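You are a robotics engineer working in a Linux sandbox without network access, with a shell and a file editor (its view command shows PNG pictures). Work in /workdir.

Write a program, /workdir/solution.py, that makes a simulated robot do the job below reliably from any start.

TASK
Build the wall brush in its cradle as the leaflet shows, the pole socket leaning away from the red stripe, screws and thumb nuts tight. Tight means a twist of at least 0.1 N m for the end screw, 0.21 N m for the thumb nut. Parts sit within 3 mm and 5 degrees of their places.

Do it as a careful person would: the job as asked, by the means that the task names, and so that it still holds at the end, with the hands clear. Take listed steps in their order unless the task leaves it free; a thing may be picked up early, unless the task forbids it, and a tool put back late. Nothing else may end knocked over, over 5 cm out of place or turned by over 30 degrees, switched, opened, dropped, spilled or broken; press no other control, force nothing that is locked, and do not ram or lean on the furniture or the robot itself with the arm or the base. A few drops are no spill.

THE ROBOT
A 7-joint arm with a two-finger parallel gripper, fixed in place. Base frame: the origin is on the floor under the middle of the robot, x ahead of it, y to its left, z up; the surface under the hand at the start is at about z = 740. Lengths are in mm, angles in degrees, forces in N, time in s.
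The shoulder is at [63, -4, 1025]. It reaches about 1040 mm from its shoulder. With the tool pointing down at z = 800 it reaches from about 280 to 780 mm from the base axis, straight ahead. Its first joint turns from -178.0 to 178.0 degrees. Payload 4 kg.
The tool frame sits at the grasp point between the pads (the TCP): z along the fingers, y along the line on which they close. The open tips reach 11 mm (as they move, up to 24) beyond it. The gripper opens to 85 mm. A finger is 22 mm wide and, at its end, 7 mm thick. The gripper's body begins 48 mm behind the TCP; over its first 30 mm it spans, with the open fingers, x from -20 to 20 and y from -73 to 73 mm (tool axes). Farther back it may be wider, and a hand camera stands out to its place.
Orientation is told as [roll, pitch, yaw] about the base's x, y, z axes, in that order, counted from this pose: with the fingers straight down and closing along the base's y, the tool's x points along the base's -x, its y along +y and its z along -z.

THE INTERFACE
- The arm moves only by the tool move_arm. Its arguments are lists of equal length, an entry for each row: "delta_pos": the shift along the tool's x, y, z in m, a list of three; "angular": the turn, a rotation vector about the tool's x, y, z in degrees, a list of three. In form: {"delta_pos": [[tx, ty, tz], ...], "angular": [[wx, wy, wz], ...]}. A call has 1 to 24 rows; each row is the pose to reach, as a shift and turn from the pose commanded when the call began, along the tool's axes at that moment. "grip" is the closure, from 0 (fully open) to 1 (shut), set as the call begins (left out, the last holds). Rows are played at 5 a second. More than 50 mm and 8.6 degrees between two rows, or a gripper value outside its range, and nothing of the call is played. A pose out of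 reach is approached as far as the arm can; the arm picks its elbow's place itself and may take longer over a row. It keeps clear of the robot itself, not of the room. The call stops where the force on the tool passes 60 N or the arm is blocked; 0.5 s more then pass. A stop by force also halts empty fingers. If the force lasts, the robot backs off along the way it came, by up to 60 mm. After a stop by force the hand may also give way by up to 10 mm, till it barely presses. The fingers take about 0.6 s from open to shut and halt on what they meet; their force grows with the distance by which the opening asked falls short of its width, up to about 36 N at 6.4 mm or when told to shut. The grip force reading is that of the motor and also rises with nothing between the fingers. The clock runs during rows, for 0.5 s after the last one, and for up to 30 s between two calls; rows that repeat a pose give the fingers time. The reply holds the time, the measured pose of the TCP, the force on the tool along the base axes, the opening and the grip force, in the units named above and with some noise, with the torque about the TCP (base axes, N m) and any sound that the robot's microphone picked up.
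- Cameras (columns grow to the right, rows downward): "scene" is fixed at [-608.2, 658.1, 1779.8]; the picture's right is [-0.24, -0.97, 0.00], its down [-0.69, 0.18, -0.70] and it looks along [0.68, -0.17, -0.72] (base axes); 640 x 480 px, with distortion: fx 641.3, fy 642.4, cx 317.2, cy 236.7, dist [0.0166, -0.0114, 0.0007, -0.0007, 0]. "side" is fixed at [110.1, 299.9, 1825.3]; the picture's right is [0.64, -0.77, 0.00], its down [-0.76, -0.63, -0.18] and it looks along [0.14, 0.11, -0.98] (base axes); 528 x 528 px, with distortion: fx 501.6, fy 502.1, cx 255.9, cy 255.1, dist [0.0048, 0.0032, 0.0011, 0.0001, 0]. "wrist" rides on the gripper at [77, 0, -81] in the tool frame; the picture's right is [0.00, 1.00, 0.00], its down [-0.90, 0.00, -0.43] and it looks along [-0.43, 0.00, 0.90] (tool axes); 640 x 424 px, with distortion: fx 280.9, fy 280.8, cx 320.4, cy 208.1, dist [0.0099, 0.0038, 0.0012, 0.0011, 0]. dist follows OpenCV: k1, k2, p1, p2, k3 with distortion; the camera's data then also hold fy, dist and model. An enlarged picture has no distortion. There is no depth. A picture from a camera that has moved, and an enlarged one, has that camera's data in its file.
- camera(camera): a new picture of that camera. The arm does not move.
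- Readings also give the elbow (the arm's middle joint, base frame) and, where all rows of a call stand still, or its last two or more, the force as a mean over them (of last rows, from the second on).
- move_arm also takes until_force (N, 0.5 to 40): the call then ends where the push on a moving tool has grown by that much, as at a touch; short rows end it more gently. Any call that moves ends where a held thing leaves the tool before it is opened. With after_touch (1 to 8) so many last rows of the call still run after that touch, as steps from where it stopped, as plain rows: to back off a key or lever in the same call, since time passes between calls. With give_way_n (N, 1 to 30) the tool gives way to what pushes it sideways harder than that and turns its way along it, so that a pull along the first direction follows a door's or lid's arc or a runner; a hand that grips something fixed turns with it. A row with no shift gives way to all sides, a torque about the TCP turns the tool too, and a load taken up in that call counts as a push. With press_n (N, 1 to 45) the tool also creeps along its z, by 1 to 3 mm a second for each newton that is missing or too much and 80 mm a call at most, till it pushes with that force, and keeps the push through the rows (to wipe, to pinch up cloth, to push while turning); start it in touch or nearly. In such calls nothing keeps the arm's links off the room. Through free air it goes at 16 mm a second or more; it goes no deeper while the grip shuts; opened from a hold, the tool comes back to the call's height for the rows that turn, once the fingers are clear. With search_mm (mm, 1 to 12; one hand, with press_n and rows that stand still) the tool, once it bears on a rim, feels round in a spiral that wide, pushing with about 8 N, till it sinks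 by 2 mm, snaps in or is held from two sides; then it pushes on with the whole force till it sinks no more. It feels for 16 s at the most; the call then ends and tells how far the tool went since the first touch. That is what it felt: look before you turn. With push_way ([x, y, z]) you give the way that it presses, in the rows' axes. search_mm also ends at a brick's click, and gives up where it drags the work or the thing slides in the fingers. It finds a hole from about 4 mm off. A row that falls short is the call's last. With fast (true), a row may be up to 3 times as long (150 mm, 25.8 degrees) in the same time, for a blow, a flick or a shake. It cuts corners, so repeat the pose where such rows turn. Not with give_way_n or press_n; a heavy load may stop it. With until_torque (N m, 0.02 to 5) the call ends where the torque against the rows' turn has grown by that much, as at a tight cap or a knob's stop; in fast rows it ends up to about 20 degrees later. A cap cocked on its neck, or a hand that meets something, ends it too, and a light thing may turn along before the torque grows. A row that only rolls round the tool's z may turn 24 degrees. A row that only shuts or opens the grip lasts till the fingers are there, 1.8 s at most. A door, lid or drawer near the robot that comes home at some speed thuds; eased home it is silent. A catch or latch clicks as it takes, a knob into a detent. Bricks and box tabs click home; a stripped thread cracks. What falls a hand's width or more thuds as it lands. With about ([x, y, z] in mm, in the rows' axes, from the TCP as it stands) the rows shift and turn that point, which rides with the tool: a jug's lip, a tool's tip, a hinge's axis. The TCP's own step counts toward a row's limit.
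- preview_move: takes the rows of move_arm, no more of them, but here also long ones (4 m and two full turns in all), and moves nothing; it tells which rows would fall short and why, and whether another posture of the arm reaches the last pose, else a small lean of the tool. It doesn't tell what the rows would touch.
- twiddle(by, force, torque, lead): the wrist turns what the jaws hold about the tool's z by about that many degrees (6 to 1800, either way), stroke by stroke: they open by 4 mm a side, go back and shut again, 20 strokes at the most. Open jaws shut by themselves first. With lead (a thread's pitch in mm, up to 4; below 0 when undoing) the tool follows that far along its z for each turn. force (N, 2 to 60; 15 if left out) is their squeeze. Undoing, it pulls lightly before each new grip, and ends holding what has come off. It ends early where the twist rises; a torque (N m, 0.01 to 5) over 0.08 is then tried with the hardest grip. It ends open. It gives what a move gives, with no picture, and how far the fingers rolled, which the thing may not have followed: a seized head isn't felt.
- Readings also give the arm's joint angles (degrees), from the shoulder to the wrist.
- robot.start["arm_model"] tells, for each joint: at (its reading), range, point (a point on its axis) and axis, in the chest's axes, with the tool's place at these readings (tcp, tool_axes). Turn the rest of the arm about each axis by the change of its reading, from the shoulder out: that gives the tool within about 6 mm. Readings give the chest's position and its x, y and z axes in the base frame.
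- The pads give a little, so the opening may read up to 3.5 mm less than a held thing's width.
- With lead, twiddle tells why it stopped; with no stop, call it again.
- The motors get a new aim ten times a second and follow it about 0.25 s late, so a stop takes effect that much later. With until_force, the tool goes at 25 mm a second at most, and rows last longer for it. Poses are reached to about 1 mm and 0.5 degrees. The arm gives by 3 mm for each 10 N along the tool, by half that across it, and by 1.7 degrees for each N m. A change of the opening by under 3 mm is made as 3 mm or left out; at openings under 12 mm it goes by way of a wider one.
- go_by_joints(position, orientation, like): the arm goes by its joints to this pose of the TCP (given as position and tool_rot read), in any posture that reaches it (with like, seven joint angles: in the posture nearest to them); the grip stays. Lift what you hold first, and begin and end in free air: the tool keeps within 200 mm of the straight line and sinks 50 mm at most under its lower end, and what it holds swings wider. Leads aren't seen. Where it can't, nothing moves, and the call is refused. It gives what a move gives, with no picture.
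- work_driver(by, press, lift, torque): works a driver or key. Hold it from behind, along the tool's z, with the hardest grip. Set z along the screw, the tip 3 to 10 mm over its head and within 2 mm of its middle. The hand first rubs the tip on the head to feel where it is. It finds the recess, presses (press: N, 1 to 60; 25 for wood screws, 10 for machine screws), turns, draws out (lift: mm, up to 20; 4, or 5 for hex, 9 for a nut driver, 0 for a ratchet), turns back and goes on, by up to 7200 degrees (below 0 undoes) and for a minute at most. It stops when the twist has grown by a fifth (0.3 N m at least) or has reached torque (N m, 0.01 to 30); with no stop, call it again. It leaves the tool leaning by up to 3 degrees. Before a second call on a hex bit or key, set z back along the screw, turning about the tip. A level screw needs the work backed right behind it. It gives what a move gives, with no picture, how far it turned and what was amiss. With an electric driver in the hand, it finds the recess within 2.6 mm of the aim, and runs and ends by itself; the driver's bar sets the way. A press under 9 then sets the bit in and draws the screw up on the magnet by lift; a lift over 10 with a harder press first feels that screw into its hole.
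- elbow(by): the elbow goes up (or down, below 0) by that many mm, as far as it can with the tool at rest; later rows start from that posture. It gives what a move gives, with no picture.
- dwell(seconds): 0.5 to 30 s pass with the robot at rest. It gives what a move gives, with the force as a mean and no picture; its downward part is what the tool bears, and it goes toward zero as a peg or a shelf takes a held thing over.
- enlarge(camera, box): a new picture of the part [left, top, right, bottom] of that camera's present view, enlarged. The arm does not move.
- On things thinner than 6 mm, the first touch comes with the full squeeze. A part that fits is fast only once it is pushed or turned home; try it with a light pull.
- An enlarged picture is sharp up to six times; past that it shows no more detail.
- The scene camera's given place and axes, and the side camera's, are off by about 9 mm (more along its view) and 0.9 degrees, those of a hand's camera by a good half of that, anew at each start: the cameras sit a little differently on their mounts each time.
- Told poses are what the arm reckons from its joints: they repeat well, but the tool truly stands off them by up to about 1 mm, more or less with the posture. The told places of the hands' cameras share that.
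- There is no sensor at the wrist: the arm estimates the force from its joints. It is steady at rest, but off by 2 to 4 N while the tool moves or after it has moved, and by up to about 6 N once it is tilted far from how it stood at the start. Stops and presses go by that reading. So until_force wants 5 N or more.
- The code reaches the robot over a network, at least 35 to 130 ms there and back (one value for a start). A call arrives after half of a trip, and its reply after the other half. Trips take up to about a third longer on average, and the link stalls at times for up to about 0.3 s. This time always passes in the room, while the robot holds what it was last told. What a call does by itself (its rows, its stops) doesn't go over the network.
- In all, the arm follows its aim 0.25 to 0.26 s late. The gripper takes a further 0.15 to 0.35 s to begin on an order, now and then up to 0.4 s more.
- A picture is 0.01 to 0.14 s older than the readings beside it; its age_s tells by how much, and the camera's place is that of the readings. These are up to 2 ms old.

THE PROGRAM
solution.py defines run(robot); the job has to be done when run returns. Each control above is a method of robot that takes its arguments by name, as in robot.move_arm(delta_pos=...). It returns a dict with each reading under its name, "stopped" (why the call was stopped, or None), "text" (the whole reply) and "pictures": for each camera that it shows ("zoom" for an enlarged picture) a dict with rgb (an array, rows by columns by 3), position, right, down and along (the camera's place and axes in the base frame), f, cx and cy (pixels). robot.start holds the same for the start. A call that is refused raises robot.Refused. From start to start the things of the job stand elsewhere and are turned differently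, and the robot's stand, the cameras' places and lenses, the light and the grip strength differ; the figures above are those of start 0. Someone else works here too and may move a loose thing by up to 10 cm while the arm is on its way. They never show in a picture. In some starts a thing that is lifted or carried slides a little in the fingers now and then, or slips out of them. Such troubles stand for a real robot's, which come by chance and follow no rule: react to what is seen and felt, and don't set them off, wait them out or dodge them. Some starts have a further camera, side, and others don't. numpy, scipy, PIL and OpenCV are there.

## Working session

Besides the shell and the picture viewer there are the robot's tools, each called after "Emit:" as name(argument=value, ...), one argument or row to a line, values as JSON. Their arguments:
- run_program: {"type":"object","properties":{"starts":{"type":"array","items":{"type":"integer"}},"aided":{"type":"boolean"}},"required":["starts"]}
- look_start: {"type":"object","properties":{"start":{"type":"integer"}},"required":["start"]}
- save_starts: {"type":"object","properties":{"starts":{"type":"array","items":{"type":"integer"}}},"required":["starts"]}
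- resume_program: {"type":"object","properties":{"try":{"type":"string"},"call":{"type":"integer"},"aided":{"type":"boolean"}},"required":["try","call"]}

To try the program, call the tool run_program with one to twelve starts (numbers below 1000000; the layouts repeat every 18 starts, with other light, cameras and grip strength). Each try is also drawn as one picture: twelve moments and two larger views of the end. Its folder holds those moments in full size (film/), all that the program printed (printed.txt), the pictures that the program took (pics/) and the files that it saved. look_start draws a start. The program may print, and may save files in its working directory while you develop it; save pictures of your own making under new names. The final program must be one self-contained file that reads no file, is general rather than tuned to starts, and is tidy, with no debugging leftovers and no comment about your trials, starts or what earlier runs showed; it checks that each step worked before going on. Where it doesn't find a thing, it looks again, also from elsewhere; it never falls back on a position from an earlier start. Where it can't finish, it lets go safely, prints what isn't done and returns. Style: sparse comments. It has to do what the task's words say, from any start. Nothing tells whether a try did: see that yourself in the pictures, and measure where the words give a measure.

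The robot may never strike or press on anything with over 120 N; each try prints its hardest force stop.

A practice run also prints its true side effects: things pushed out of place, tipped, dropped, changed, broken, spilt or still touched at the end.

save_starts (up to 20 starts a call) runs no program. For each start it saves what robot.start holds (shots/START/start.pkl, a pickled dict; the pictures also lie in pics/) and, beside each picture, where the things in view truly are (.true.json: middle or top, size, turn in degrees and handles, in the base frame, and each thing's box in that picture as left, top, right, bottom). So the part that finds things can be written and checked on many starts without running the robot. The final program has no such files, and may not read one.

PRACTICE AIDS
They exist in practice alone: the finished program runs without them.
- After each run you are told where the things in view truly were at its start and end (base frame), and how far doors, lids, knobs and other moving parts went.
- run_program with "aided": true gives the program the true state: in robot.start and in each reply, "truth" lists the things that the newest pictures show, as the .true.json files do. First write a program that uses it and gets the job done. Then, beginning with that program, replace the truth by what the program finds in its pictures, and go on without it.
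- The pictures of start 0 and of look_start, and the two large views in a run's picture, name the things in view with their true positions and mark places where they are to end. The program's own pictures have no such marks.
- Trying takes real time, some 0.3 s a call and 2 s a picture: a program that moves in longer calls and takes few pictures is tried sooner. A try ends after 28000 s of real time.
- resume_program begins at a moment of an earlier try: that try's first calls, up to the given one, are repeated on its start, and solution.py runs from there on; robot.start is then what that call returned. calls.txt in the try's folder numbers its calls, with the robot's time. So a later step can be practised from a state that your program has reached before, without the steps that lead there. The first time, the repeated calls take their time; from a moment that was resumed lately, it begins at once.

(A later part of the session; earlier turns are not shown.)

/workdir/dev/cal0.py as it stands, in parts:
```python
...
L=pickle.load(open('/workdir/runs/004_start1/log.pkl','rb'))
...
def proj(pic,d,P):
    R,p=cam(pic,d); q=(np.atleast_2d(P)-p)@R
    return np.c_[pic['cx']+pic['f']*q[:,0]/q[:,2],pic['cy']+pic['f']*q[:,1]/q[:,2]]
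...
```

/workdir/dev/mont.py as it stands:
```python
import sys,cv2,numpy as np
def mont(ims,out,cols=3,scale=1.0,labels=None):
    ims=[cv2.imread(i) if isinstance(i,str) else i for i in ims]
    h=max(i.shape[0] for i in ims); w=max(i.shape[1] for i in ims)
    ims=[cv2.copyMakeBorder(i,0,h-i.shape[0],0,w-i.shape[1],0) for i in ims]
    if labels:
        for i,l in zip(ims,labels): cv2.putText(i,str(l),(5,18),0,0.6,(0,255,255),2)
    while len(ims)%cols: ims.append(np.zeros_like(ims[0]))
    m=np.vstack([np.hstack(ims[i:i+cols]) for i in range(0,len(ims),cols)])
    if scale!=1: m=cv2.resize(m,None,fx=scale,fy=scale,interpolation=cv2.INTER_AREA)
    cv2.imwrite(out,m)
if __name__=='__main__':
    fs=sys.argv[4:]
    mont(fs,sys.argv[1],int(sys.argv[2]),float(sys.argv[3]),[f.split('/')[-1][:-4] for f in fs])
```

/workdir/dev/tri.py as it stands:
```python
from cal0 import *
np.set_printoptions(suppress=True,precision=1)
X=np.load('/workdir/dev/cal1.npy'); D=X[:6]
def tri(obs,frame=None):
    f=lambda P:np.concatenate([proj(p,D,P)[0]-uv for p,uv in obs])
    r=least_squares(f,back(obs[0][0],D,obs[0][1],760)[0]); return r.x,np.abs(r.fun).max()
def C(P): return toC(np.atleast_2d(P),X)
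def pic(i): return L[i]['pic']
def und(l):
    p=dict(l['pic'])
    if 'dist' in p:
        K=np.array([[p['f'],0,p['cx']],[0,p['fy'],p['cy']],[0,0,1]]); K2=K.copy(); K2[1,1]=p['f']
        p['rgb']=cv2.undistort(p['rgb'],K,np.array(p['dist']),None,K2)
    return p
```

View /workdir/pics/a.png

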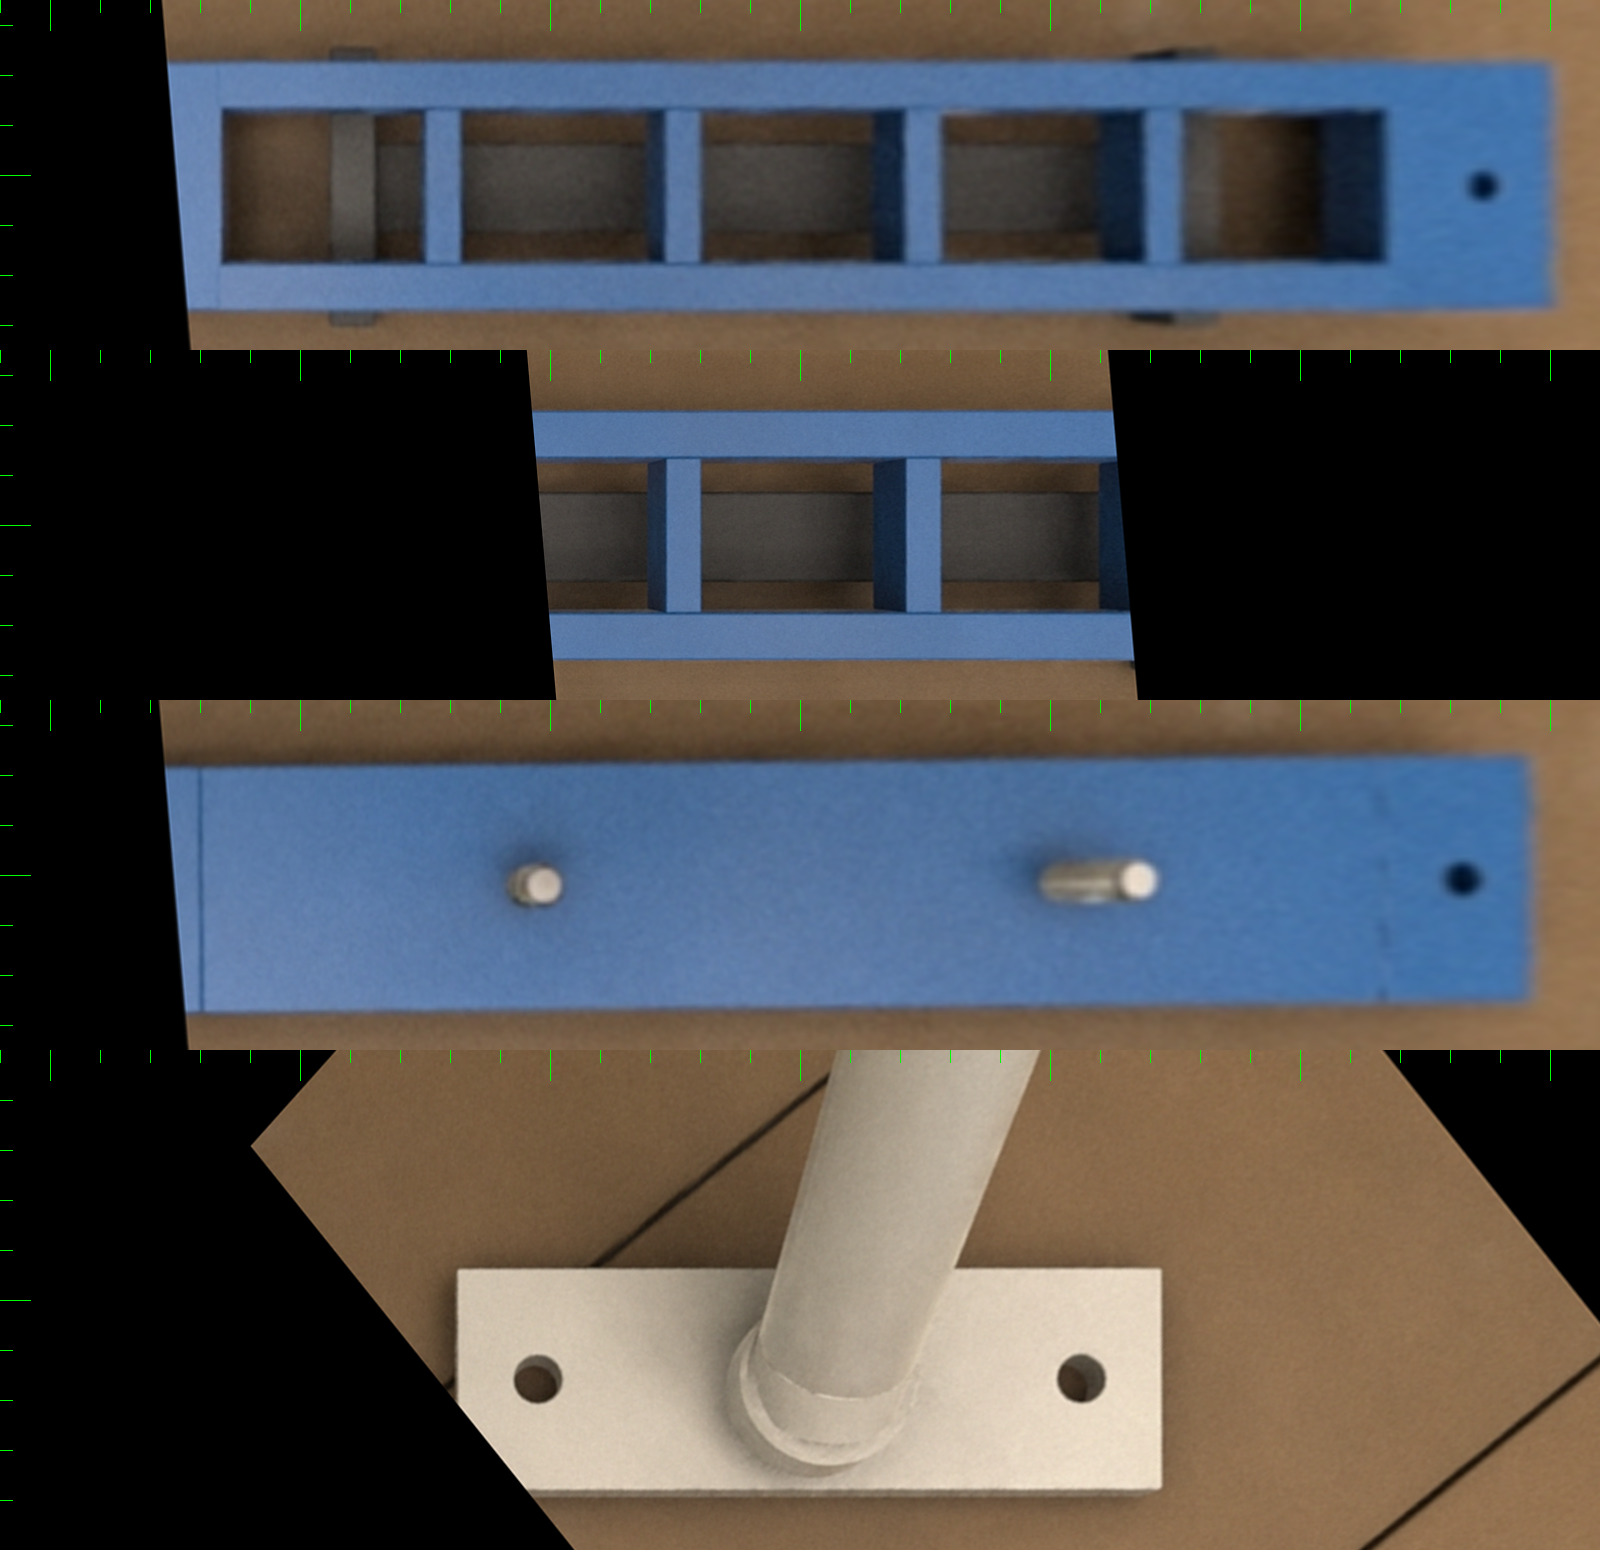

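```bash
cd /workdir
cat > dev/p1_geo.py <<'E'
"""Builds the wall brush in its cradle, guided by the wrist camera. Lengths in mm, angles in degrees."""
import itertools

import cv2
import numpy as np
from scipy import ndimage
from scipy.optimize import least_squares
from scipy.spatial.transform import Rotation

UP = np.array([0.0, 0.0, 1.0])
TOOL_DOWN = np.diag([-1.0, 1.0, -1.0, 1.0])


class Trouble(Exception):
    """A step did not work out."""


# ---------------------------------------------------------------- geometry

def shift(x=0.0, y=0.0, z=0.0):
    T = np.eye(4)
    T[:3, 3] = x, y, z
    return T


def turn(x=0.0, y=0.0, z=0.0):
    """The turn given by a rotation vector."""
    T = np.eye(4)
    T[:3, :3] = cv2.Rodrigues(np.radians(np.array([x, y, z], float)))[0]
    return T


def twist(v):
    return shift(*v[:3]) @ turn(*v[3:6])


def untwist(T):
    return np.r_[T[:3, 3], Rotation.from_matrix(T[:3, :3]).as_rotvec(degrees=True)]


def inv(T):
    out = np.eye(4)
    out[:3, :3] = T[:3, :3].T
    out[:3, 3] = -T[:3, :3].T @ T[:3, 3]
    return out


def apply(T, points):
    return np.asarray(points, float) @ T[:3, :3].T + T[:3, 3]


def norm(v):
    return np.linalg.norm(v, axis=-1)


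def unit(v):
    v = np.asarray(v, float)
    return v / np.maximum(norm(v), 1e-9)[..., None]


def wrap(angle, period=360.0):
    return (angle + period / 2) % period - period / 2


def bearing(v):
    return np.degrees(np.arctan2(v[..., 1], v[..., 0]))


def heading(T):
    return float(bearing(T[:3, 0]))


def slope(T):
    return float(np.degrees(np.arccos(np.clip(T[2, 2], -1, 1))))


def gap(A, B):
    """Distance and angle between two poses."""
    v = untwist(inv(A) @ B)
    return norm(v[:3]), norm(v[3:])


def tool_pose(position, yaw, lean=(0.0, 0.0)):
    """Fingers down at this yaw, then swung so that they point along the level vector lean by its length."""
    return shift(*position) @ turn(lean[1], -lean[0], 0) @ turn(z=yaw) @ TOOL_DOWN


def yaw_and_lean(T):
    z = T[:3, 2]
    lean = unit(z[:2]) * np.degrees(np.arccos(np.clip(-z[2], -1, 1)))
    return heading(turn(-lean[1], lean[0], 0) @ T @ TOOL_DOWN), lean


def polar(radius, angle):
    return radius * np.array([np.cos(np.radians(angle)), np.sin(np.radians(angle))])


def box(x, y, z):
    """A box as (pose, half sizes); each argument is a (low, high) pair or a half size."""
    ends = np.array([(-a, a) if np.isscalar(a) else sorted(a) for a in (x, y, z)], float)
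    return shift(*ends.mean(1)), (ends[:, 1] - ends[:, 0]) / 2


def bar(a, b, half_x, half_y):
    """A box from a to b, both given as (y, z)."""
    (y, z), (dy, dz) = np.add(a, b) / 2, np.subtract(b, a)
    return (shift(0, y, z) @ turn(x=-np.degrees(np.arctan2(dy, dz))),
            np.array([half_x, half_y, np.hypot(dy, dz) / 2]))


def placed(T, boxes):
    return [(T @ pose, half) for pose, half in boxes]


def skin(boxes, spacing):
    """Points that cover the faces of the boxes."""
    out = []
    for pose, half in boxes:
        axes = [np.linspace(-h, h, int(np.ceil(2 * h / spacing)) + 1) for h in half]
        grid = np.stack(np.meshgrid(*axes), -1).reshape(-1, 3)
        out.append(apply(pose, grid[(np.abs(grid) >= half - 1e-6).any(1)]))
    return np.concatenate(out)


def distance(points, boxes):
    """Signed distance from each point to the nearest box."""
    best = np.full(points.shape[:-1], 1e3, np.float32)
    points = points.astype(np.float32)
    for pose, half in boxes:
        back = inv(pose).astype(np.float32)
        d = np.abs(points @ back[:3, :3].T + back[:3, 3]) - half.astype(np.float32)
        outside = np.maximum(d, 0)
        deepest = np.maximum(np.maximum(d[..., 0], d[..., 1]), d[..., 2])
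        best = np.minimum(best, np.sqrt(np.einsum('...i,...i', outside, outside)) + np.minimum(deepest, 0))
    return best


def hidden(eye, points, boxes, margin=0.0):
    """Which points lie behind a box as seen from the eye."""
    out = np.zeros(len(points), bool)
    for pose, half in boxes:
        back = inv(pose)
        start = apply(back, eye)
        ray = apply(back, points) - start
        ray[np.abs(ray) < 1e-9] = 1e-9
        a, b = (-half - margin - start) / ray, (half + margin - start) / ray
        enter, leave = np.minimum(a, b).max(1), np.maximum(a, b).min(1)
        out |= (enter < leave) & (enter > 0) & (enter < 1)
    return out


# ---------------------------------------------------------------- the hand

def fingertip(opening):
    """How far the tips reach beyond the TCP."""
    return float(np.sqrt(57.5 ** 2 - (opening / 2 - 5.7) ** 2) - 33.3)


def finger_boxes(opening):
    tip, out = fingertip(opening), []
    knuckle = np.array([56 + 7 * opening / 85, -63 - 24 * opening / 85])
    for side in (1, -1):
        y, mirror = side * opening / 2, np.array([side, 1])
        out += [box(11, (y, y + side * 7.5), (tip - 16, tip)),
                box(11, (y, y + side * 13), (tip - 38, tip - 16)),
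                box(14, (y, y + side * 27), (tip - 56, tip - 38)),
                bar((y + side * 24, tip - 46), knuckle * mirror, 14, 9),
                bar((y + side * 8, tip - 44), (side * 13, -77), 20, 7)]
    return out


PALM = [box(22, 45, (-100, -60)), box(36, 40, (-142, -72))]
HAND_BODY = PALM + [box(44, 44, (-355, -142)), box((35, 90), 48, (-172, -132)), box((-60, -35), 24, (-150, -95)),
                    box((62, 108), 17, (-116, -72)), box((35, 75), 10, (-135, -95))]
BODY_POINTS = skin(HAND_BODY, 23)


def hand_points(opening):
    fingers = finger_boxes(opening)
    return np.concatenate([skin(fingers[::5], 5.6), skin(fingers, 14), BODY_POINTS])
E
cat > dev/p2_arm.py <<'E'


# ---------------------------------------------------------------- the arm

class Arm:
    """Reads the robot, tells what it can reach and plays paths."""

    def __init__(self, robot):
        self.robot = robot
        self.read(robot.start)
        model = robot.start['arm_model']
        points = np.array(model['point']) + robot.start['chest position']
        self.shoulder = np.r_[points[0, :2], points[1, 2]]
        self.upper, self.fore = norm(points[3] - points[1]), norm(points[5] - points[3])
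        self.hand = norm(np.array(model['tcp']) - model['point'][5])
        self.asked = self.opening

    def read(self, reply):
        self.reply = reply
        if reply.get('position') is not None:
            self.pose = shift(*reply['position'])
            self.pose[:3, :3] = Rotation.from_euler('xyz', reply['tool_rot'], degrees=True).as_matrix()
            self.pose = self.pose @ TOOL_DOWN
            self.opening = reply['gripper_width']
            self.force = np.array(reply['contact_force'])
            self.joints = np.array(reply['joint angles'])
            self.elbow = np.array(reply['elbow'])
        return reply

    def call(self, control, **arguments):
        try:
            return self.read(getattr(self.robot, control)(**arguments))
        except self.robot.Refused as refusal:
            raise Trouble(f'{control} was refused: {refusal}')

    def posture(self, poses):
        """Joint angles and elbow places for these poses, with the elbow at its highest."""
        poses = np.asarray(poses).reshape(-1, 4, 4)
        z, y = poses[:, :3, 2], poses[:, :3, 1]
        d = poses[:, :3, 3] - self.hand * z - self.shoulder
        a, b, length = self.upper, self.fore, norm(d)
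        bend = np.arccos(np.clip((length ** 2 - a * a - b * b) / (2 * a * b), -1, 1))
        pitch = np.arccos(d[:, 2] / length) - np.arctan2(b * np.sin(bend), a + b * np.cos(bend))
        out = unit(d * [1, 1, 0])
        across = np.cross(UP, out)
        elbow = self.shoulder + a * (out * np.sin(pitch)[:, None] + UP * np.cos(pitch)[:, None])
        fore = out * np.sin(pitch + bend)[:, None] + UP * np.cos(pitch + bend)[:, None]
        hinge = unit(np.cross(fore, z))

        def between(u, v, axis):
            return np.arctan2((np.cross(u, v) * axis).sum(1), (u * v).sum(1))

        angles = [np.radians(bearing(d)), pitch, 0 * pitch, bend, between(across, hinge, -fore),
                  between(fore, z, hinge), between(hinge, -y, -z)]
        return np.degrees(np.stack(angles, 1)), elbow

    def slack(self, poses):
        """Degrees that each pose leaves to the nearest joint limit or singularity."""
        q = self.posture(poses)[0]
        return np.min([q[:, 3] - 12, 141 - q[:, 3], 160 - np.abs(q[:, 4]), q[:, 5] - 16, 113 - q[:, 5],
                       166 - np.abs(q[:, 6])], 0)

    def within_reach(self, pose):
        """The pose, drawn in or pushed out as far as the arm's length asks."""
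        d = pose[:3, 3] - self.hand * pose[:3, 2] - self.shoulder
        spans = [self.upper ** 2 + self.fore ** 2 + 2 * self.upper * self.fore * np.cos(np.radians(bend))
                 for bend in (140, 12.5)]
        near, far = np.sqrt(np.maximum(np.array(spans) - d[2] ** 2, 1))
        radius = norm(d[:2])
        return shift(*(unit(d[:2]) * (np.clip(radius, near, far) - radius))) @ pose

    def raise_elbow(self):
        drop = self.posture(self.pose)[1][0, 2] - self.elbow[2]
        if drop > 6:
            self.call('elbow', by=float(drop + 5))

    def play(self, poses, rest=1, **options):
        """One row for each pose; returns why the arm stopped, or None."""
        poses = list(poses) + [poses[-1]] * rest
        while poses:
            count = min(len(poses), 24)
            rows = np.array([untwist(inv(self.pose) @ pose) for pose in poses[:count]])
            far = np.flatnonzero(norm(rows[:, 3:]) > 100)
            count = far[0] if len(far) else count
            reply = self.call('move_arm', delta_pos=(rows[:count, :3] / 1000).tolist(),
                              angular=rows[:count, 3:].tolist(), **options)
            if reply['stopped']:
                return reply['stopped']
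            poses = poses[count:]
        return None

    def line(self, goal, step=25.0, **options):
        v = untwist(inv(self.pose) @ goal)
        count = int(np.ceil(max(norm(v[:3]) / step, norm(v[3:]) / 6, 1)))
        return self.play([self.pose @ twist(v * (i + 1) / count) for i in range(count)], **options)

    def settle(self, goal, within=0.2):
        for _ in range(4):
            away, angle = gap(self.pose, goal)
            if away < within and angle < 0.12:
                return
            if self.line(goal, step=12):
                raise Trouble('the hand met something')

    def grip(self, opening):
        self.asked = opening
        self.play([self.pose], rest=4, grip=float(np.clip(1 - opening / 85, 0, 1)))

    def sweep(self, start, goal, laps=0):
        """Poses from start to goal, a row apart, turning the long way round if laps is not 0."""
        (yaw0, lean0), (yaw1, lean1) = yaw_and_lean(start), yaw_and_lean(goal)
        spin, way = wrap(yaw1 - yaw0) + 360 * laps, goal[:3, 3] - start[:3, 3]
        count = int(np.ceil(max(norm(way) / 28, np.hypot(spin, norm(lean1 - lean0)) / 6, 1)))
        return [self.within_reach(tool_pose(start[:3, 3] + t * way, yaw0 + t * spin, lean0 + t * (lean1 - lean0)))
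                for t in np.arange(1, count) / count] + [goal]

    def link(self, start, goal):
        """A sweep that the joints can follow, or None."""
        for laps in (0, 1, -1):
            path = self.sweep(start, goal, laps)
            q = self.posture([start] + path)[0]
            if self.slack(path).min() > min(-1, self.slack(start)[0] - 1) and np.abs(np.diff(q, axis=0)).max() < 40:
                return path
        return None

    def clearance(self, poses, points, boxes):
        """For each pose, the least distance of the points (tool frame) and the forearm from the boxes."""
        poses = np.asarray(poses).reshape(-1, 4, 4)
        wrist, elbow = poses[:, :3, 3] - self.hand * poses[:, :3, 2], self.posture(poses)[1]
        forearm = wrist[:, None] + np.linspace(0, 1, 7)[:, None] * (elbow - wrist)[:, None]
        cloud = points @ poses[:, :3, :3].transpose(0, 2, 1) + poses[:, None, :3, 3]
        low, high = cloud.min((0, 1)), cloud.max((0, 1))
        near = [(pose, half) for pose, half in boxes
                if (np.abs(pose[:3, 3] - (low + high) / 2) - np.abs(pose[:3, :3]) @ half < (high - low) / 2 + 45).all()]
        return np.minimum(np.minimum(distance(cloud, near).min(1), distance(forearm, boxes).min(1) - 55), 45)

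    def route(self, goal, points, boxes, margin=22.0):
        """A free path to the goal: up, over and down, as low as it can be."""
        start = self.pose
        ends = self.clearance([start, goal], points, boxes)

        def free(path):
            steps = np.array([start] + path)
            run = np.cumsum(norm(np.diff(steps[:, :3, 3], axis=0))
                            + 100 * norm(np.diff(steps[:, :3, :2], axis=0).reshape(-1, 6)))
            need = np.minimum(np.minimum(ends[0] - 2 + 0.2 * run, ends[1] - 2 + 0.2 * (run[-1] - run)), margin)
            return (self.clearance(path, points, boxes) >= need).all()

        def raised(pose, height):
            return self.within_reach(shift(z=max(height - pose[2, 3], 0)) @ pose)

        def candidates():
            yield [goal]
            base = max(start[2, 3], goal[2, 3])
            for extra in (0, 30, 60, 100, 150, 210, 280):
                yield [raised(start, base + extra), raised(goal, base + extra), goal]
            random = np.random.default_rng(0)
            for _ in range(250):
                height = base + random.uniform(0, 280)
                middle = (start[:3, 3] + goal[:3, 3]) / 2 + random.normal(0, 110, 3)
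                via = tool_pose([*middle[:2], height], random.uniform(0, 360), random.normal(0, 14, 2))
                yield [raised(start, start[2, 3] + random.uniform(0, 1) * (height - start[2, 3])),
                       self.within_reach(via),
                       raised(goal, goal[2, 3] + random.uniform(0, 1) * (height - goal[2, 3])), goal]

        for stops in candidates():
            path = []
            for stop in stops:
                last = path[-1] if path else start
                leg = [] if path and max(gap(last, stop)) < 0.01 else self.link(last, stop)
                if leg is None:
                    break
                path += leg
            else:
                if free(path):
                    return path
        raise Trouble('no free way was found')

    def travel(self, goal, points, boxes):
        for _ in range(4):
            path = self.route(goal, points, boxes)
            while path:
                stopped = self.play(path[:14], rest=0 if path[14:] else 1)
                if stopped and 'force' in stopped:
                    raise Trouble('the hand met something on its way')
                self.raise_elbow()
                if stopped or gap(self.pose, path[:14][-1])[0] > 12:
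                    break
                path = path[14:]
            if max(gap(self.pose, goal)) < 3:
                return
            self.mend_posture()
        raise Trouble('the arm did not get to its goal')

    def mend_posture(self):
        """Brings the joints back to the elbow-up posture that all plans assume."""
        wanted = self.posture(self.pose)[0][0]
        wanted[6] = np.clip(wanted[6], -172, 172)
        if np.abs(wanted - self.joints).max() > 45:
            angles = Rotation.from_matrix((self.pose @ TOOL_DOWN)[:3, :3]).as_euler('xyz', degrees=True)
            self.call('go_by_joints', position=self.pose[:3, 3].tolist(), orientation=angles.tolist(),
                      like=wanted.tolist())
E
cat > /tmp/t.py <<'E'
import sys; sys.path.insert(0,'/workdir/dev')
from tri import *
exec(open('/workdir/dev/p1_geo.py').read()); exec(open('/workdir/dev/p2_arm.py').read())
from mont import mont
class Rb: pass
for i in [0,2,3,6,9]:
    r=Rb(); r.start=pickle.load(open(f'/workdir/shots/{i}/start.pkl','rb')); a=Arm(r); print(a.joints,a.posture(a.pose)[0][0],a.elbow,a.posture(a.pose)[1][0],a.upper,a.fore,a.hand)
for l in L[11:15]:
    T=np.eye(4); T[:3,:3]=l['R']; T[:3,3]=l['p']; print(l['q'],a.posture(T)[0][0])
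print(len(hand_points(30)))
ims=[]
for i in [24,27,29,18,20,22]:
    l=L[i]; p=und(l); T=np.eye(4); T[:3,:3]=l['R']; T[:3,3]=l['p']
    im=(255*(p['rgb'][...,::-1]/255.)**.6).astype(np.uint8)
    d=D if i>23 else np.zeros(6)
    off=np.zeros(2)
    if i<24: off=np.array([472,221])*0+np.array([477,221.])-proj(p,d,np.array([591,46,936.]))[0] if i==18 else np.array({20:[477,221.],22:[477,221.]}[i])-proj(p,d,np.array([591,46,936.]))[0]
    for pose,half in finger_boxes(l['w'])+(PALM if i>23 else HAND_BODY):
        c=np.array(list(itertools.product([-1,1],repeat=3)))*half
        uv=proj(p,d,apply(T@pose,c))+off
        cv2.polylines(im,[cv2.convexHull(np.clip(uv,-3000,3000).astype(np.int32))],True,(0,255,0),1)
    ims.append(im)
mont(ims,'/workdir/pics/a.png',3)
E
python3 /tmp/t.py
```

```text
[ 35.7  15.8  -8.5  90.9   2.5  73.5 135.5] [ 42.2  15.4   0.   91.1   0.1  73.5 137.7] [ 156.    62.1 1430. ] [ 143.    75.4 1430.2] 420.76057324801707 314.48155748787553 309.50016155084637
[ 46.5   8.7  -1.1  86.7   0.2  84.6 132.4] [ 47.6   8.7   0.   86.7  -0.   84.6 132.4] [ 108.   42. 1441.] [ 103.    46.8 1440.7] 420.73324090211827 314.4026240348512 309.50008077543373
[ 72.4  11.7  -0.2  82.9   0.1  85.3 107.4] [ 72.8  11.7   0.   82.9   0.   85.4 107.2] [  90.9   80.  1437.2] [  85.5   81.6 1436.7] 420.7621299499279 314.4875355240649 309.50003231017604
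[89.3 20.6 -1.3 80.3  0.5 79.1 89.4] [90.4 20.5  0.  80.4  0.  79.1 89.6] [  66.9  148.1 1418.9] [  59.2  147.6 1418.8] 420.77848091365126 314.41749315201906 309.50008077543373
[ 74.4  18.1  -0.2  81.9   0.1  80.  105.3] [ 74.8  18.1   0.   82.   -0.   79.9 105.2] [  99.9  125.1 1425. ] [  94.4  126.2 1424.8] 420.71188478577585 314.36178202828665 309.50016155084637
[ 81.7   8.2  18.3 131.6  46.4  29.7  87.9] [ 65.7   8.3   0.  131.2  50.1  32.2  83.7]
[ 90.8  22.3 -11.4 114.9  53.   33.6  89.4] [ 99.7  21.6   0.  115.3  46.9  30.2  94.5]
[ 63.   24.    3.6 114.8  46.4  27.   95.2] [ 60.5  24.1   0.  114.8  49.1  28.2  92.7]
[ 69.4  24.1  -1.6 112.2  46.8  30.   96.4] [ 70.8  24.1   0.  112.2  45.7  29.6  97.2]
898
```

View /workdir/pics/a.png

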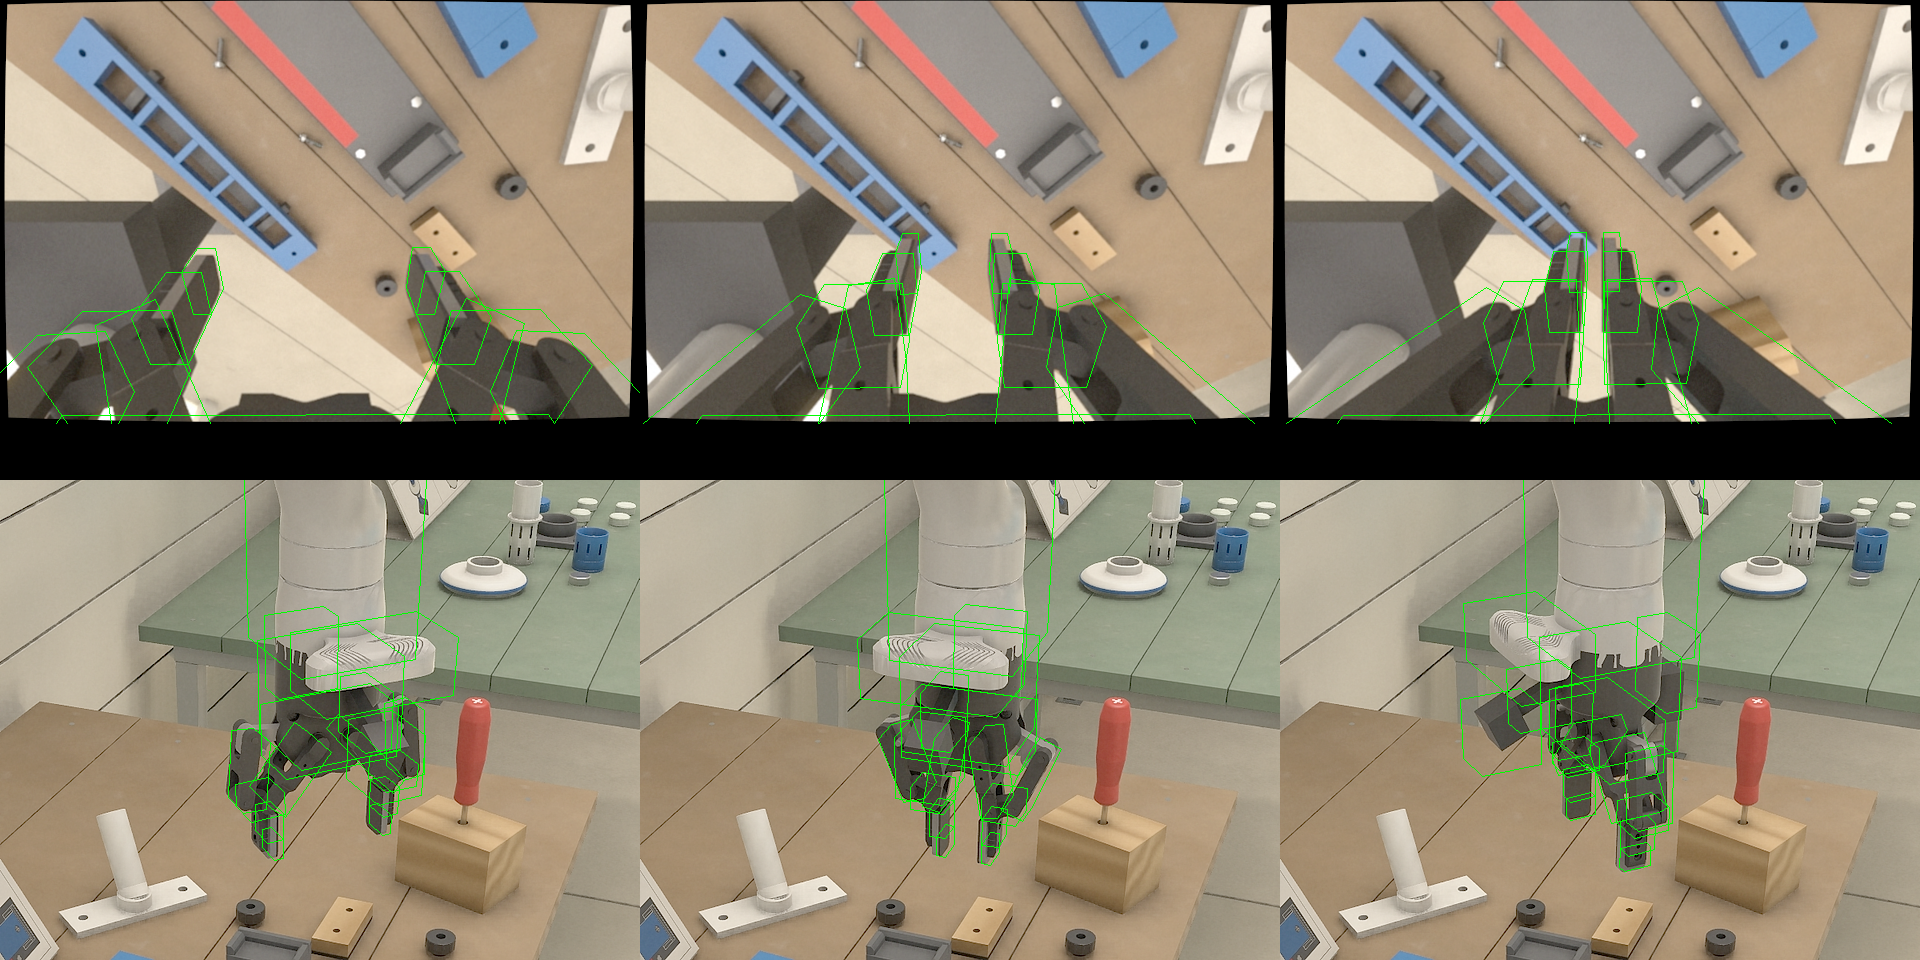

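```bash
cd /workdir; sed -i 's/knuckle = np.array(\[56 + 7 \* opening \/ 85, -63 - 24 \* opening \/ 85\])/knuckle = np.array([62, -63 - 24 * opening \/ 85])/; s/PALM = \[box(22, 45, (-100, -60))/PALM = [box(20, 45, (-100, -52))/' dev/p1_geo.py
cat > dev/p3_eye.py <<'E'


# ---------------------------------------------------------------- pictures

def camera_pose(picture):
    T = shift(*picture['position'])
    u, _, v = np.linalg.svd(np.array([picture['right'], picture['down'], picture['along']]).T)
    T[:3, :3] = u @ v
    return T


class Eye:
    """The wrist camera: its told mount, the error of that mount, and how it renders the table's colour."""

    def __init__(self, arm):
        self.arm = arm
        self.whole = arm.robot.start['pictures']['wrist']
        self.told_mount = inv(arm.pose) @ camera_pose(self.whole)
        self.error = np.eye(4)
        self.table_colour = np.array([130.0, 100.0, 70.0])

    @property
    def mount(self):
        return self.told_mount @ self.error

    def pixels(self, points, tool):
        """Where points fall in the whole picture, and how deep they lie."""
        p = apply(inv(tool @ self.mount), points)
        depth = np.maximum(p[:, 2:], 1)
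        return p[:, :2] / depth * self.whole['f'] + [self.whole['cx'], self.whole['cy']], depth[:, 0]

    def look(self, points=None):
        """A picture, enlarged on these points."""
        size = np.array(self.whole['rgb'].shape[1::-1], float)
        middle, half = size / 2, size / 2
        if points is not None:
            seen = np.clip(self.pixels(points, self.arm.pose)[0], 0, size)
            low, high = seen.min(0), seen.max(0)
            half = size / 2 * np.clip(((high - low) / size).max(), 1 / 6, 1)
            middle = np.clip((low + high) / 2, half, size - half)
        edges = [int(round(v)) for v in np.r_[middle - half, middle + half]]
        reply = self.arm.call('enlarge', camera='wrist', box=edges)
        return View(self, reply['pictures']['zoom'], self.arm.opening)


class View:
    def __init__(self, eye, picture, opening):
        self.eye, self.opening = eye, opening
        self.rgb = picture['rgb'].astype(np.float32)
        self.f, self.centre = picture['f'], np.array([picture['cx'], picture['cy']])
        self.tool = camera_pose(picture) @ inv(eye.told_mount)

    @property
    def camera(self):
        return self.tool @ self.eye.mount

    def project(self, points, camera=None):
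        p = apply(inv(self.camera if camera is None else camera), points)
        return p[..., :2] / np.maximum(p[..., 2:], 1) * self.f + self.centre

    def cast(self, pixels, height):
        """The points at this height that the pixels show."""
        camera = self.camera
        rays = np.c_[(np.asarray(pixels, float) - self.centre) / self.f, np.ones(len(pixels))] @ camera[:3, :3].T
        return camera[:3, 3] + rays * ((height - camera[2, 3]) / np.minimum(rays[:, 2], -0.02))[:, None]

    def inside(self, pixels, border=0.0):
        return ((pixels >= border) & (pixels <= np.array(self.rgb.shape[1::-1]) - 1 - border)).all(-1)

    def hand(self):
        return placed(self.tool, finger_boxes(self.opening) + PALM)

    def unveiled(self, boxes=(), grow=2):
        """The pixels that neither the hand nor these boxes cover."""
        mask = np.ones(self.rgb.shape[:2], np.uint8)
        signs = np.array(list(itertools.product((-1, 1), repeat=3)))
        for pose, half in self.hand() + list(boxes):
            corners = apply(pose, signs * (half + grow))
            if (apply(inv(self.camera), corners)[:, 2] > 1).any():
                cv2.fillConvexPoly(mask, cv2.convexHull(np.clip(self.project(corners), -2e4, 2e4).astype(np.int32)), 0)
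        return mask > 0


def sample(image, pixels):
    maps = pixels.reshape(-1, pixels.shape[-2], 2).astype(np.float32)
    out = cv2.remap(image, maps[..., 0], maps[..., 1], cv2.INTER_LINEAR, borderMode=cv2.BORDER_REPLICATE)
    return out.reshape(pixels.shape[:-1] + image.shape[2:])
E
cat > dev/ex3.py <<'E'

import pickle
def run(robot):
    arm=Arm(robot); eye=Eye(arm)
    pic=robot.start['pictures']['scene']; rgb=pic['rgb'].astype(float)
    rows,cols=np.nonzero((rgb[...,2]>1.5*rgb[...,0])&(rgb[...,2]>50))
    cam=camera_pose(pic); rays=np.c_[(cols-pic['cx'])/pic['f'],(rows-pic['cy'])/pic['f'],np.ones(len(rows))]@cam[:3,:3].T
    P=cam[:3,3]+rays*((755-cam[2,3])/rays[:,2])[:,None]-arm.shoulder
    P=P[norm(P[:,:2])<950]; az0=bearing(np.median(P,0)); print('az',az0,len(P))
    log=[]
    def shot(tag,pts=None):
        v=eye.look(pts); log.append(dict(tag=tag,pic=arm.reply['pictures']['zoom'],w=arm.opening,q=arm.joints,truth=arm.reply.get('truth')))
    azs=az0+np.linspace(-57,57,7)
    if bearing(arm.pose[:3,3]-arm.shoulder)>az0: azs=azs[::-1]
    arm.line(shift(z=max(1090-arm.pose[2,3],1))@arm.pose); arm.raise_elbow(); print(arm.joints)
    arm.mend_posture(); print(arm.joints,arm.reply['clock'])
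    for az in azs:
        T=tool_pose([*(arm.shoulder[:2]+polar(540,az)),1080],az-90)
        arm.travel(T,hand_points(85),[box(2000,2000,(0,1020))]); print(gap(arm.pose,T),arm.joints)
        shot('survey',apply(T,[[160,-350,340],[160,350,340],[-200,0,340]]))
    pickle.dump(dict(log=log,start=robot.start),open('log.pkl','wb'))
E
cat dev/p1_geo.py dev/p2_arm.py dev/p3_eye.py dev/ex3.py > solution.py
```

```text
(no output)
```

Emit:
run_program(
  starts=[22,30],
  aided=true,
)

```text
start 22: the program ran to its end; ended at 20 s after 16 calls; force stops 0; side effects: none; picture: runs/005_start22/film.png
truly, at the start (base frame, mm): brush frame middle [420.0, 307.0, 758.0], turned -33.0 degrees; vinyl bristle block middle [173.0, 561.0, 764.0], turned 37.0 degrees; concrete bristle block middle [63.0, 616.0, 764.0], turned -72.0 degrees; grout bristle block middle [265.0, 451.0, 764.0], turned 41.0 degrees; concrete bristle block middle [298.0, 724.0, 764.0], turned 109.0 degrees; vinyl bristle block middle [388.0, 639.0, 764.0], turned -22.0 degrees; brush back middle [601.0, 421.0, 758.0], turned -63.0 degrees; pole socket middle [828.0, 336.0, 788.0], turned -122.0 degrees; end screw middle [495.0, 120.0, 744.0], turned -157.0 degrees; thumb nut middle [324.0, 274.0, 749.0], turned 148.0 degrees; end screw middle [756.0, 207.0, 744.0], turned -82.0 degrees; thumb nut middle [403.0, 185.0, 749.0], turned -76.0 degrees; frame rest middle [378.0, 308.0, 746.0], turned -45.0 degrees; cross screwdriver middle [658.0, 27.0, 841.0], turned 65.0 degrees; screw block middle [622.0, 198.0, 749.0], turned -45.0 degrees
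truly, at the end (base frame, mm): brush frame middle [420.0, 307.0, 758.0], turned -33.0 degrees; vinyl bristle block middle [173.0, 561.0, 764.0], turned 37.0 degrees; concrete bristle block middle [63.0, 616.0, 764.0], turned -72.0 degrees; grout bristle block middle [265.0, 451.0, 764.0], turned 41.0 degrees; concrete bristle block middle [298.0, 724.0, 764.0], turned 109.0 degrees; vinyl bristle block middle [388.0, 639.0, 764.0], turned -22.0 degrees; brush back middle [601.0, 421.0, 758.0], turned -63.0 degrees; pole socket middle [828.0, 336.0, 788.0], turned -122.0 degrees; end screw middle [495.0, 120.0, 744.0], turned -157.0 degrees; thumb nut middle [324.0, 274.0, 749.0], turned 148.0 degrees; end screw middle [756.0, 207.0, 744.0], turned -82.0 degrees; thumb nut middle [403.0, 185.0, 749.0], turned -76.0 degrees
az 37.16452259302938 5085
[ 22.8  14.  -15.9  79.9   3.9  86.6 141.6]
[ 22.8  14.  -15.9  79.9   3.9  86.6 141.6] 1.0
(np.float64(0.5252501247820064), np.float64(0.22643104602760147)) [-12.1  32.4  16.2  56.5  -8.4  92.   95.7]
(np.float64(1.4112877617173416), np.float64(0.3965347280687903)) [ 4.5 32.8 11.  55.4 -5.7 92.5 93.5]
(np.float64(0.6352865225392624), np.float64(0.35634456391505426)) [19.8 32.1  3.7 56.4 -1.8 91.3 91.3]
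(np.float64(1.1743221918923896), np.float64(0.3089491105190698)) [36.2 32.4 -1.5 55.9  0.6 91.8 89.9]
(np.float64(1.0016242457609217), np.float64(0.3961000066290283)) [52.3 32.7 -8.  55.6  4.5 91.6 87.1]
(np.float64(1.7940490902429225), np.float64(0.3248564695095423)) [ 68.9  33.2 -12.9  55.4   6.9  92.2  85.9]
(np.float64(1.5558291270897675), np.float64(0.34650315880451277)) [ 85.9  33.9 -17.3  55.    9.7  92.5  83.9]

start 30: the program ran to its end; ended at 24 s after 18 calls; force stops 0; side effects: none; picture: runs/005_start30/film.png
truly, at the start (base frame, mm): brush frame middle [361.0, 242.0, 758.0], turned 122.0 degrees; vinyl bristle block middle [277.0, 605.0, 764.0], turned 21.0 degrees; concrete bristle block middle [54.0, 535.0, 764.0], turned 150.0 degrees; grout bristle block middle [230.0, 671.0, 764.0], turned -153.0 degrees; concrete bristle block middle [198.0, 390.0, 764.0], turned 131.0 degrees; vinyl bristle block middle [443.0, 589.0, 764.0], turned -105.0 degrees; brush back middle [457.0, 456.0, 758.0], turned -45.0 degrees; pole socket middle [750.0, 385.0, 788.0], turned 36.0 degrees; end screw middle [700.0, 240.0, 744.0], turned 98.0 degrees; thumb nut middle [536.0, 60.0, 749.0], turned 80.0 degrees; end screw middle [761.0, 61.0, 744.0], turned 100.0 degrees; thumb nut middle [630.0, 259.0, 749.0], turned -12.0 degrees; cross screwdriver middle [663.0, 17.0, 841.0], turned 75.0 degrees; tool block middle [663.0, 18.0, 775.0], turned 75.0 degrees; screw block middle [587.0, 163.0, 749.0], turned -45.0 degrees; frame rest middle [398.0, 221.0, 746.0], turned -41.0 degrees
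truly, at the end (base frame, mm): brush frame middle [361.0, 242.0, 758.0], turned 122.0 degrees; vinyl bristle block middle [277.0, 605.0, 764.0], turned 21.0 degrees; concrete bristle block middle [54.0, 535.0, 764.0], turned 150.0 degrees; grout bristle block middle [230.0, 671.0, 764.0], turned -153.0 degrees; concrete bristle block middle [198.0, 390.0, 764.0], turned 131.0 degrees; vinyl bristle block middle [443.0, 589.0, 764.0], turned -105.0 degrees; brush back middle [457.0, 456.0, 758.0], turned -45.0 degrees; pole socket middle [750.0, 385.0, 788.0], turned 36.0 degrees; end screw middle [700.0, 240.0, 744.0], turned 98.0 degrees; thumb nut middle [536.0, 60.0, 749.0], turned 80.0 degrees; end screw middle [761.0, 61.0, 744.0], turned 100.0 degrees; thumb nut middle [630.0, 259.0, 749.0], turned -12.0 degrees
az 48.996408938778316 4993
[-13.6  25.3 -35.5  70.7  14.3  88.3 160.4]
[-13.6  25.3 -35.5  70.7  14.3  88.3 160.4] 3.2
(np.float64(0.787233328992463), np.float64(0.22202403932595413)) [-13.6  33.  -11.5  55.5   6.3  91.8  86. ]
(np.float64(1.1791300690407667), np.float64(0.5394648195222037)) [  3.2  33.9 -17.   54.7   9.6  92.9  84.1]
(np.float64(0.7158419969878881), np.float64(0.28031488020045686)) [ 19.2  34.2 -22.4  55.2  12.2  92.6  82.3]
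(np.float64(0.9511590451012791), np.float64(0.37528583969098084)) [48.7 32.2 -0.5 56.1  0.4 91.4 90. ]
(np.float64(0.422082677569448), np.float64(0.31282301175752397)) [65.1 32.7 -5.7 55.6  3.  91.8 88. ]
(np.float64(0.8209124975087434), np.float64(0.2479613477353164)) [ 81.7  32.9 -10.7  55.6   5.7  92.   86.7]
(np.float64(1.2737437376479717), np.float64(0.14398300330582797)) [ 97.5  33.6 -17.6  55.5   9.6  92.2  84. ]
```

```bash
cd /workdir; python3 dev/mont.py pics/a.png 4 0.75 $(ls runs/005_start22/pics/*zoom.png) runs/005_start22/pics/000_scene.png
```

```text
(no output)
```

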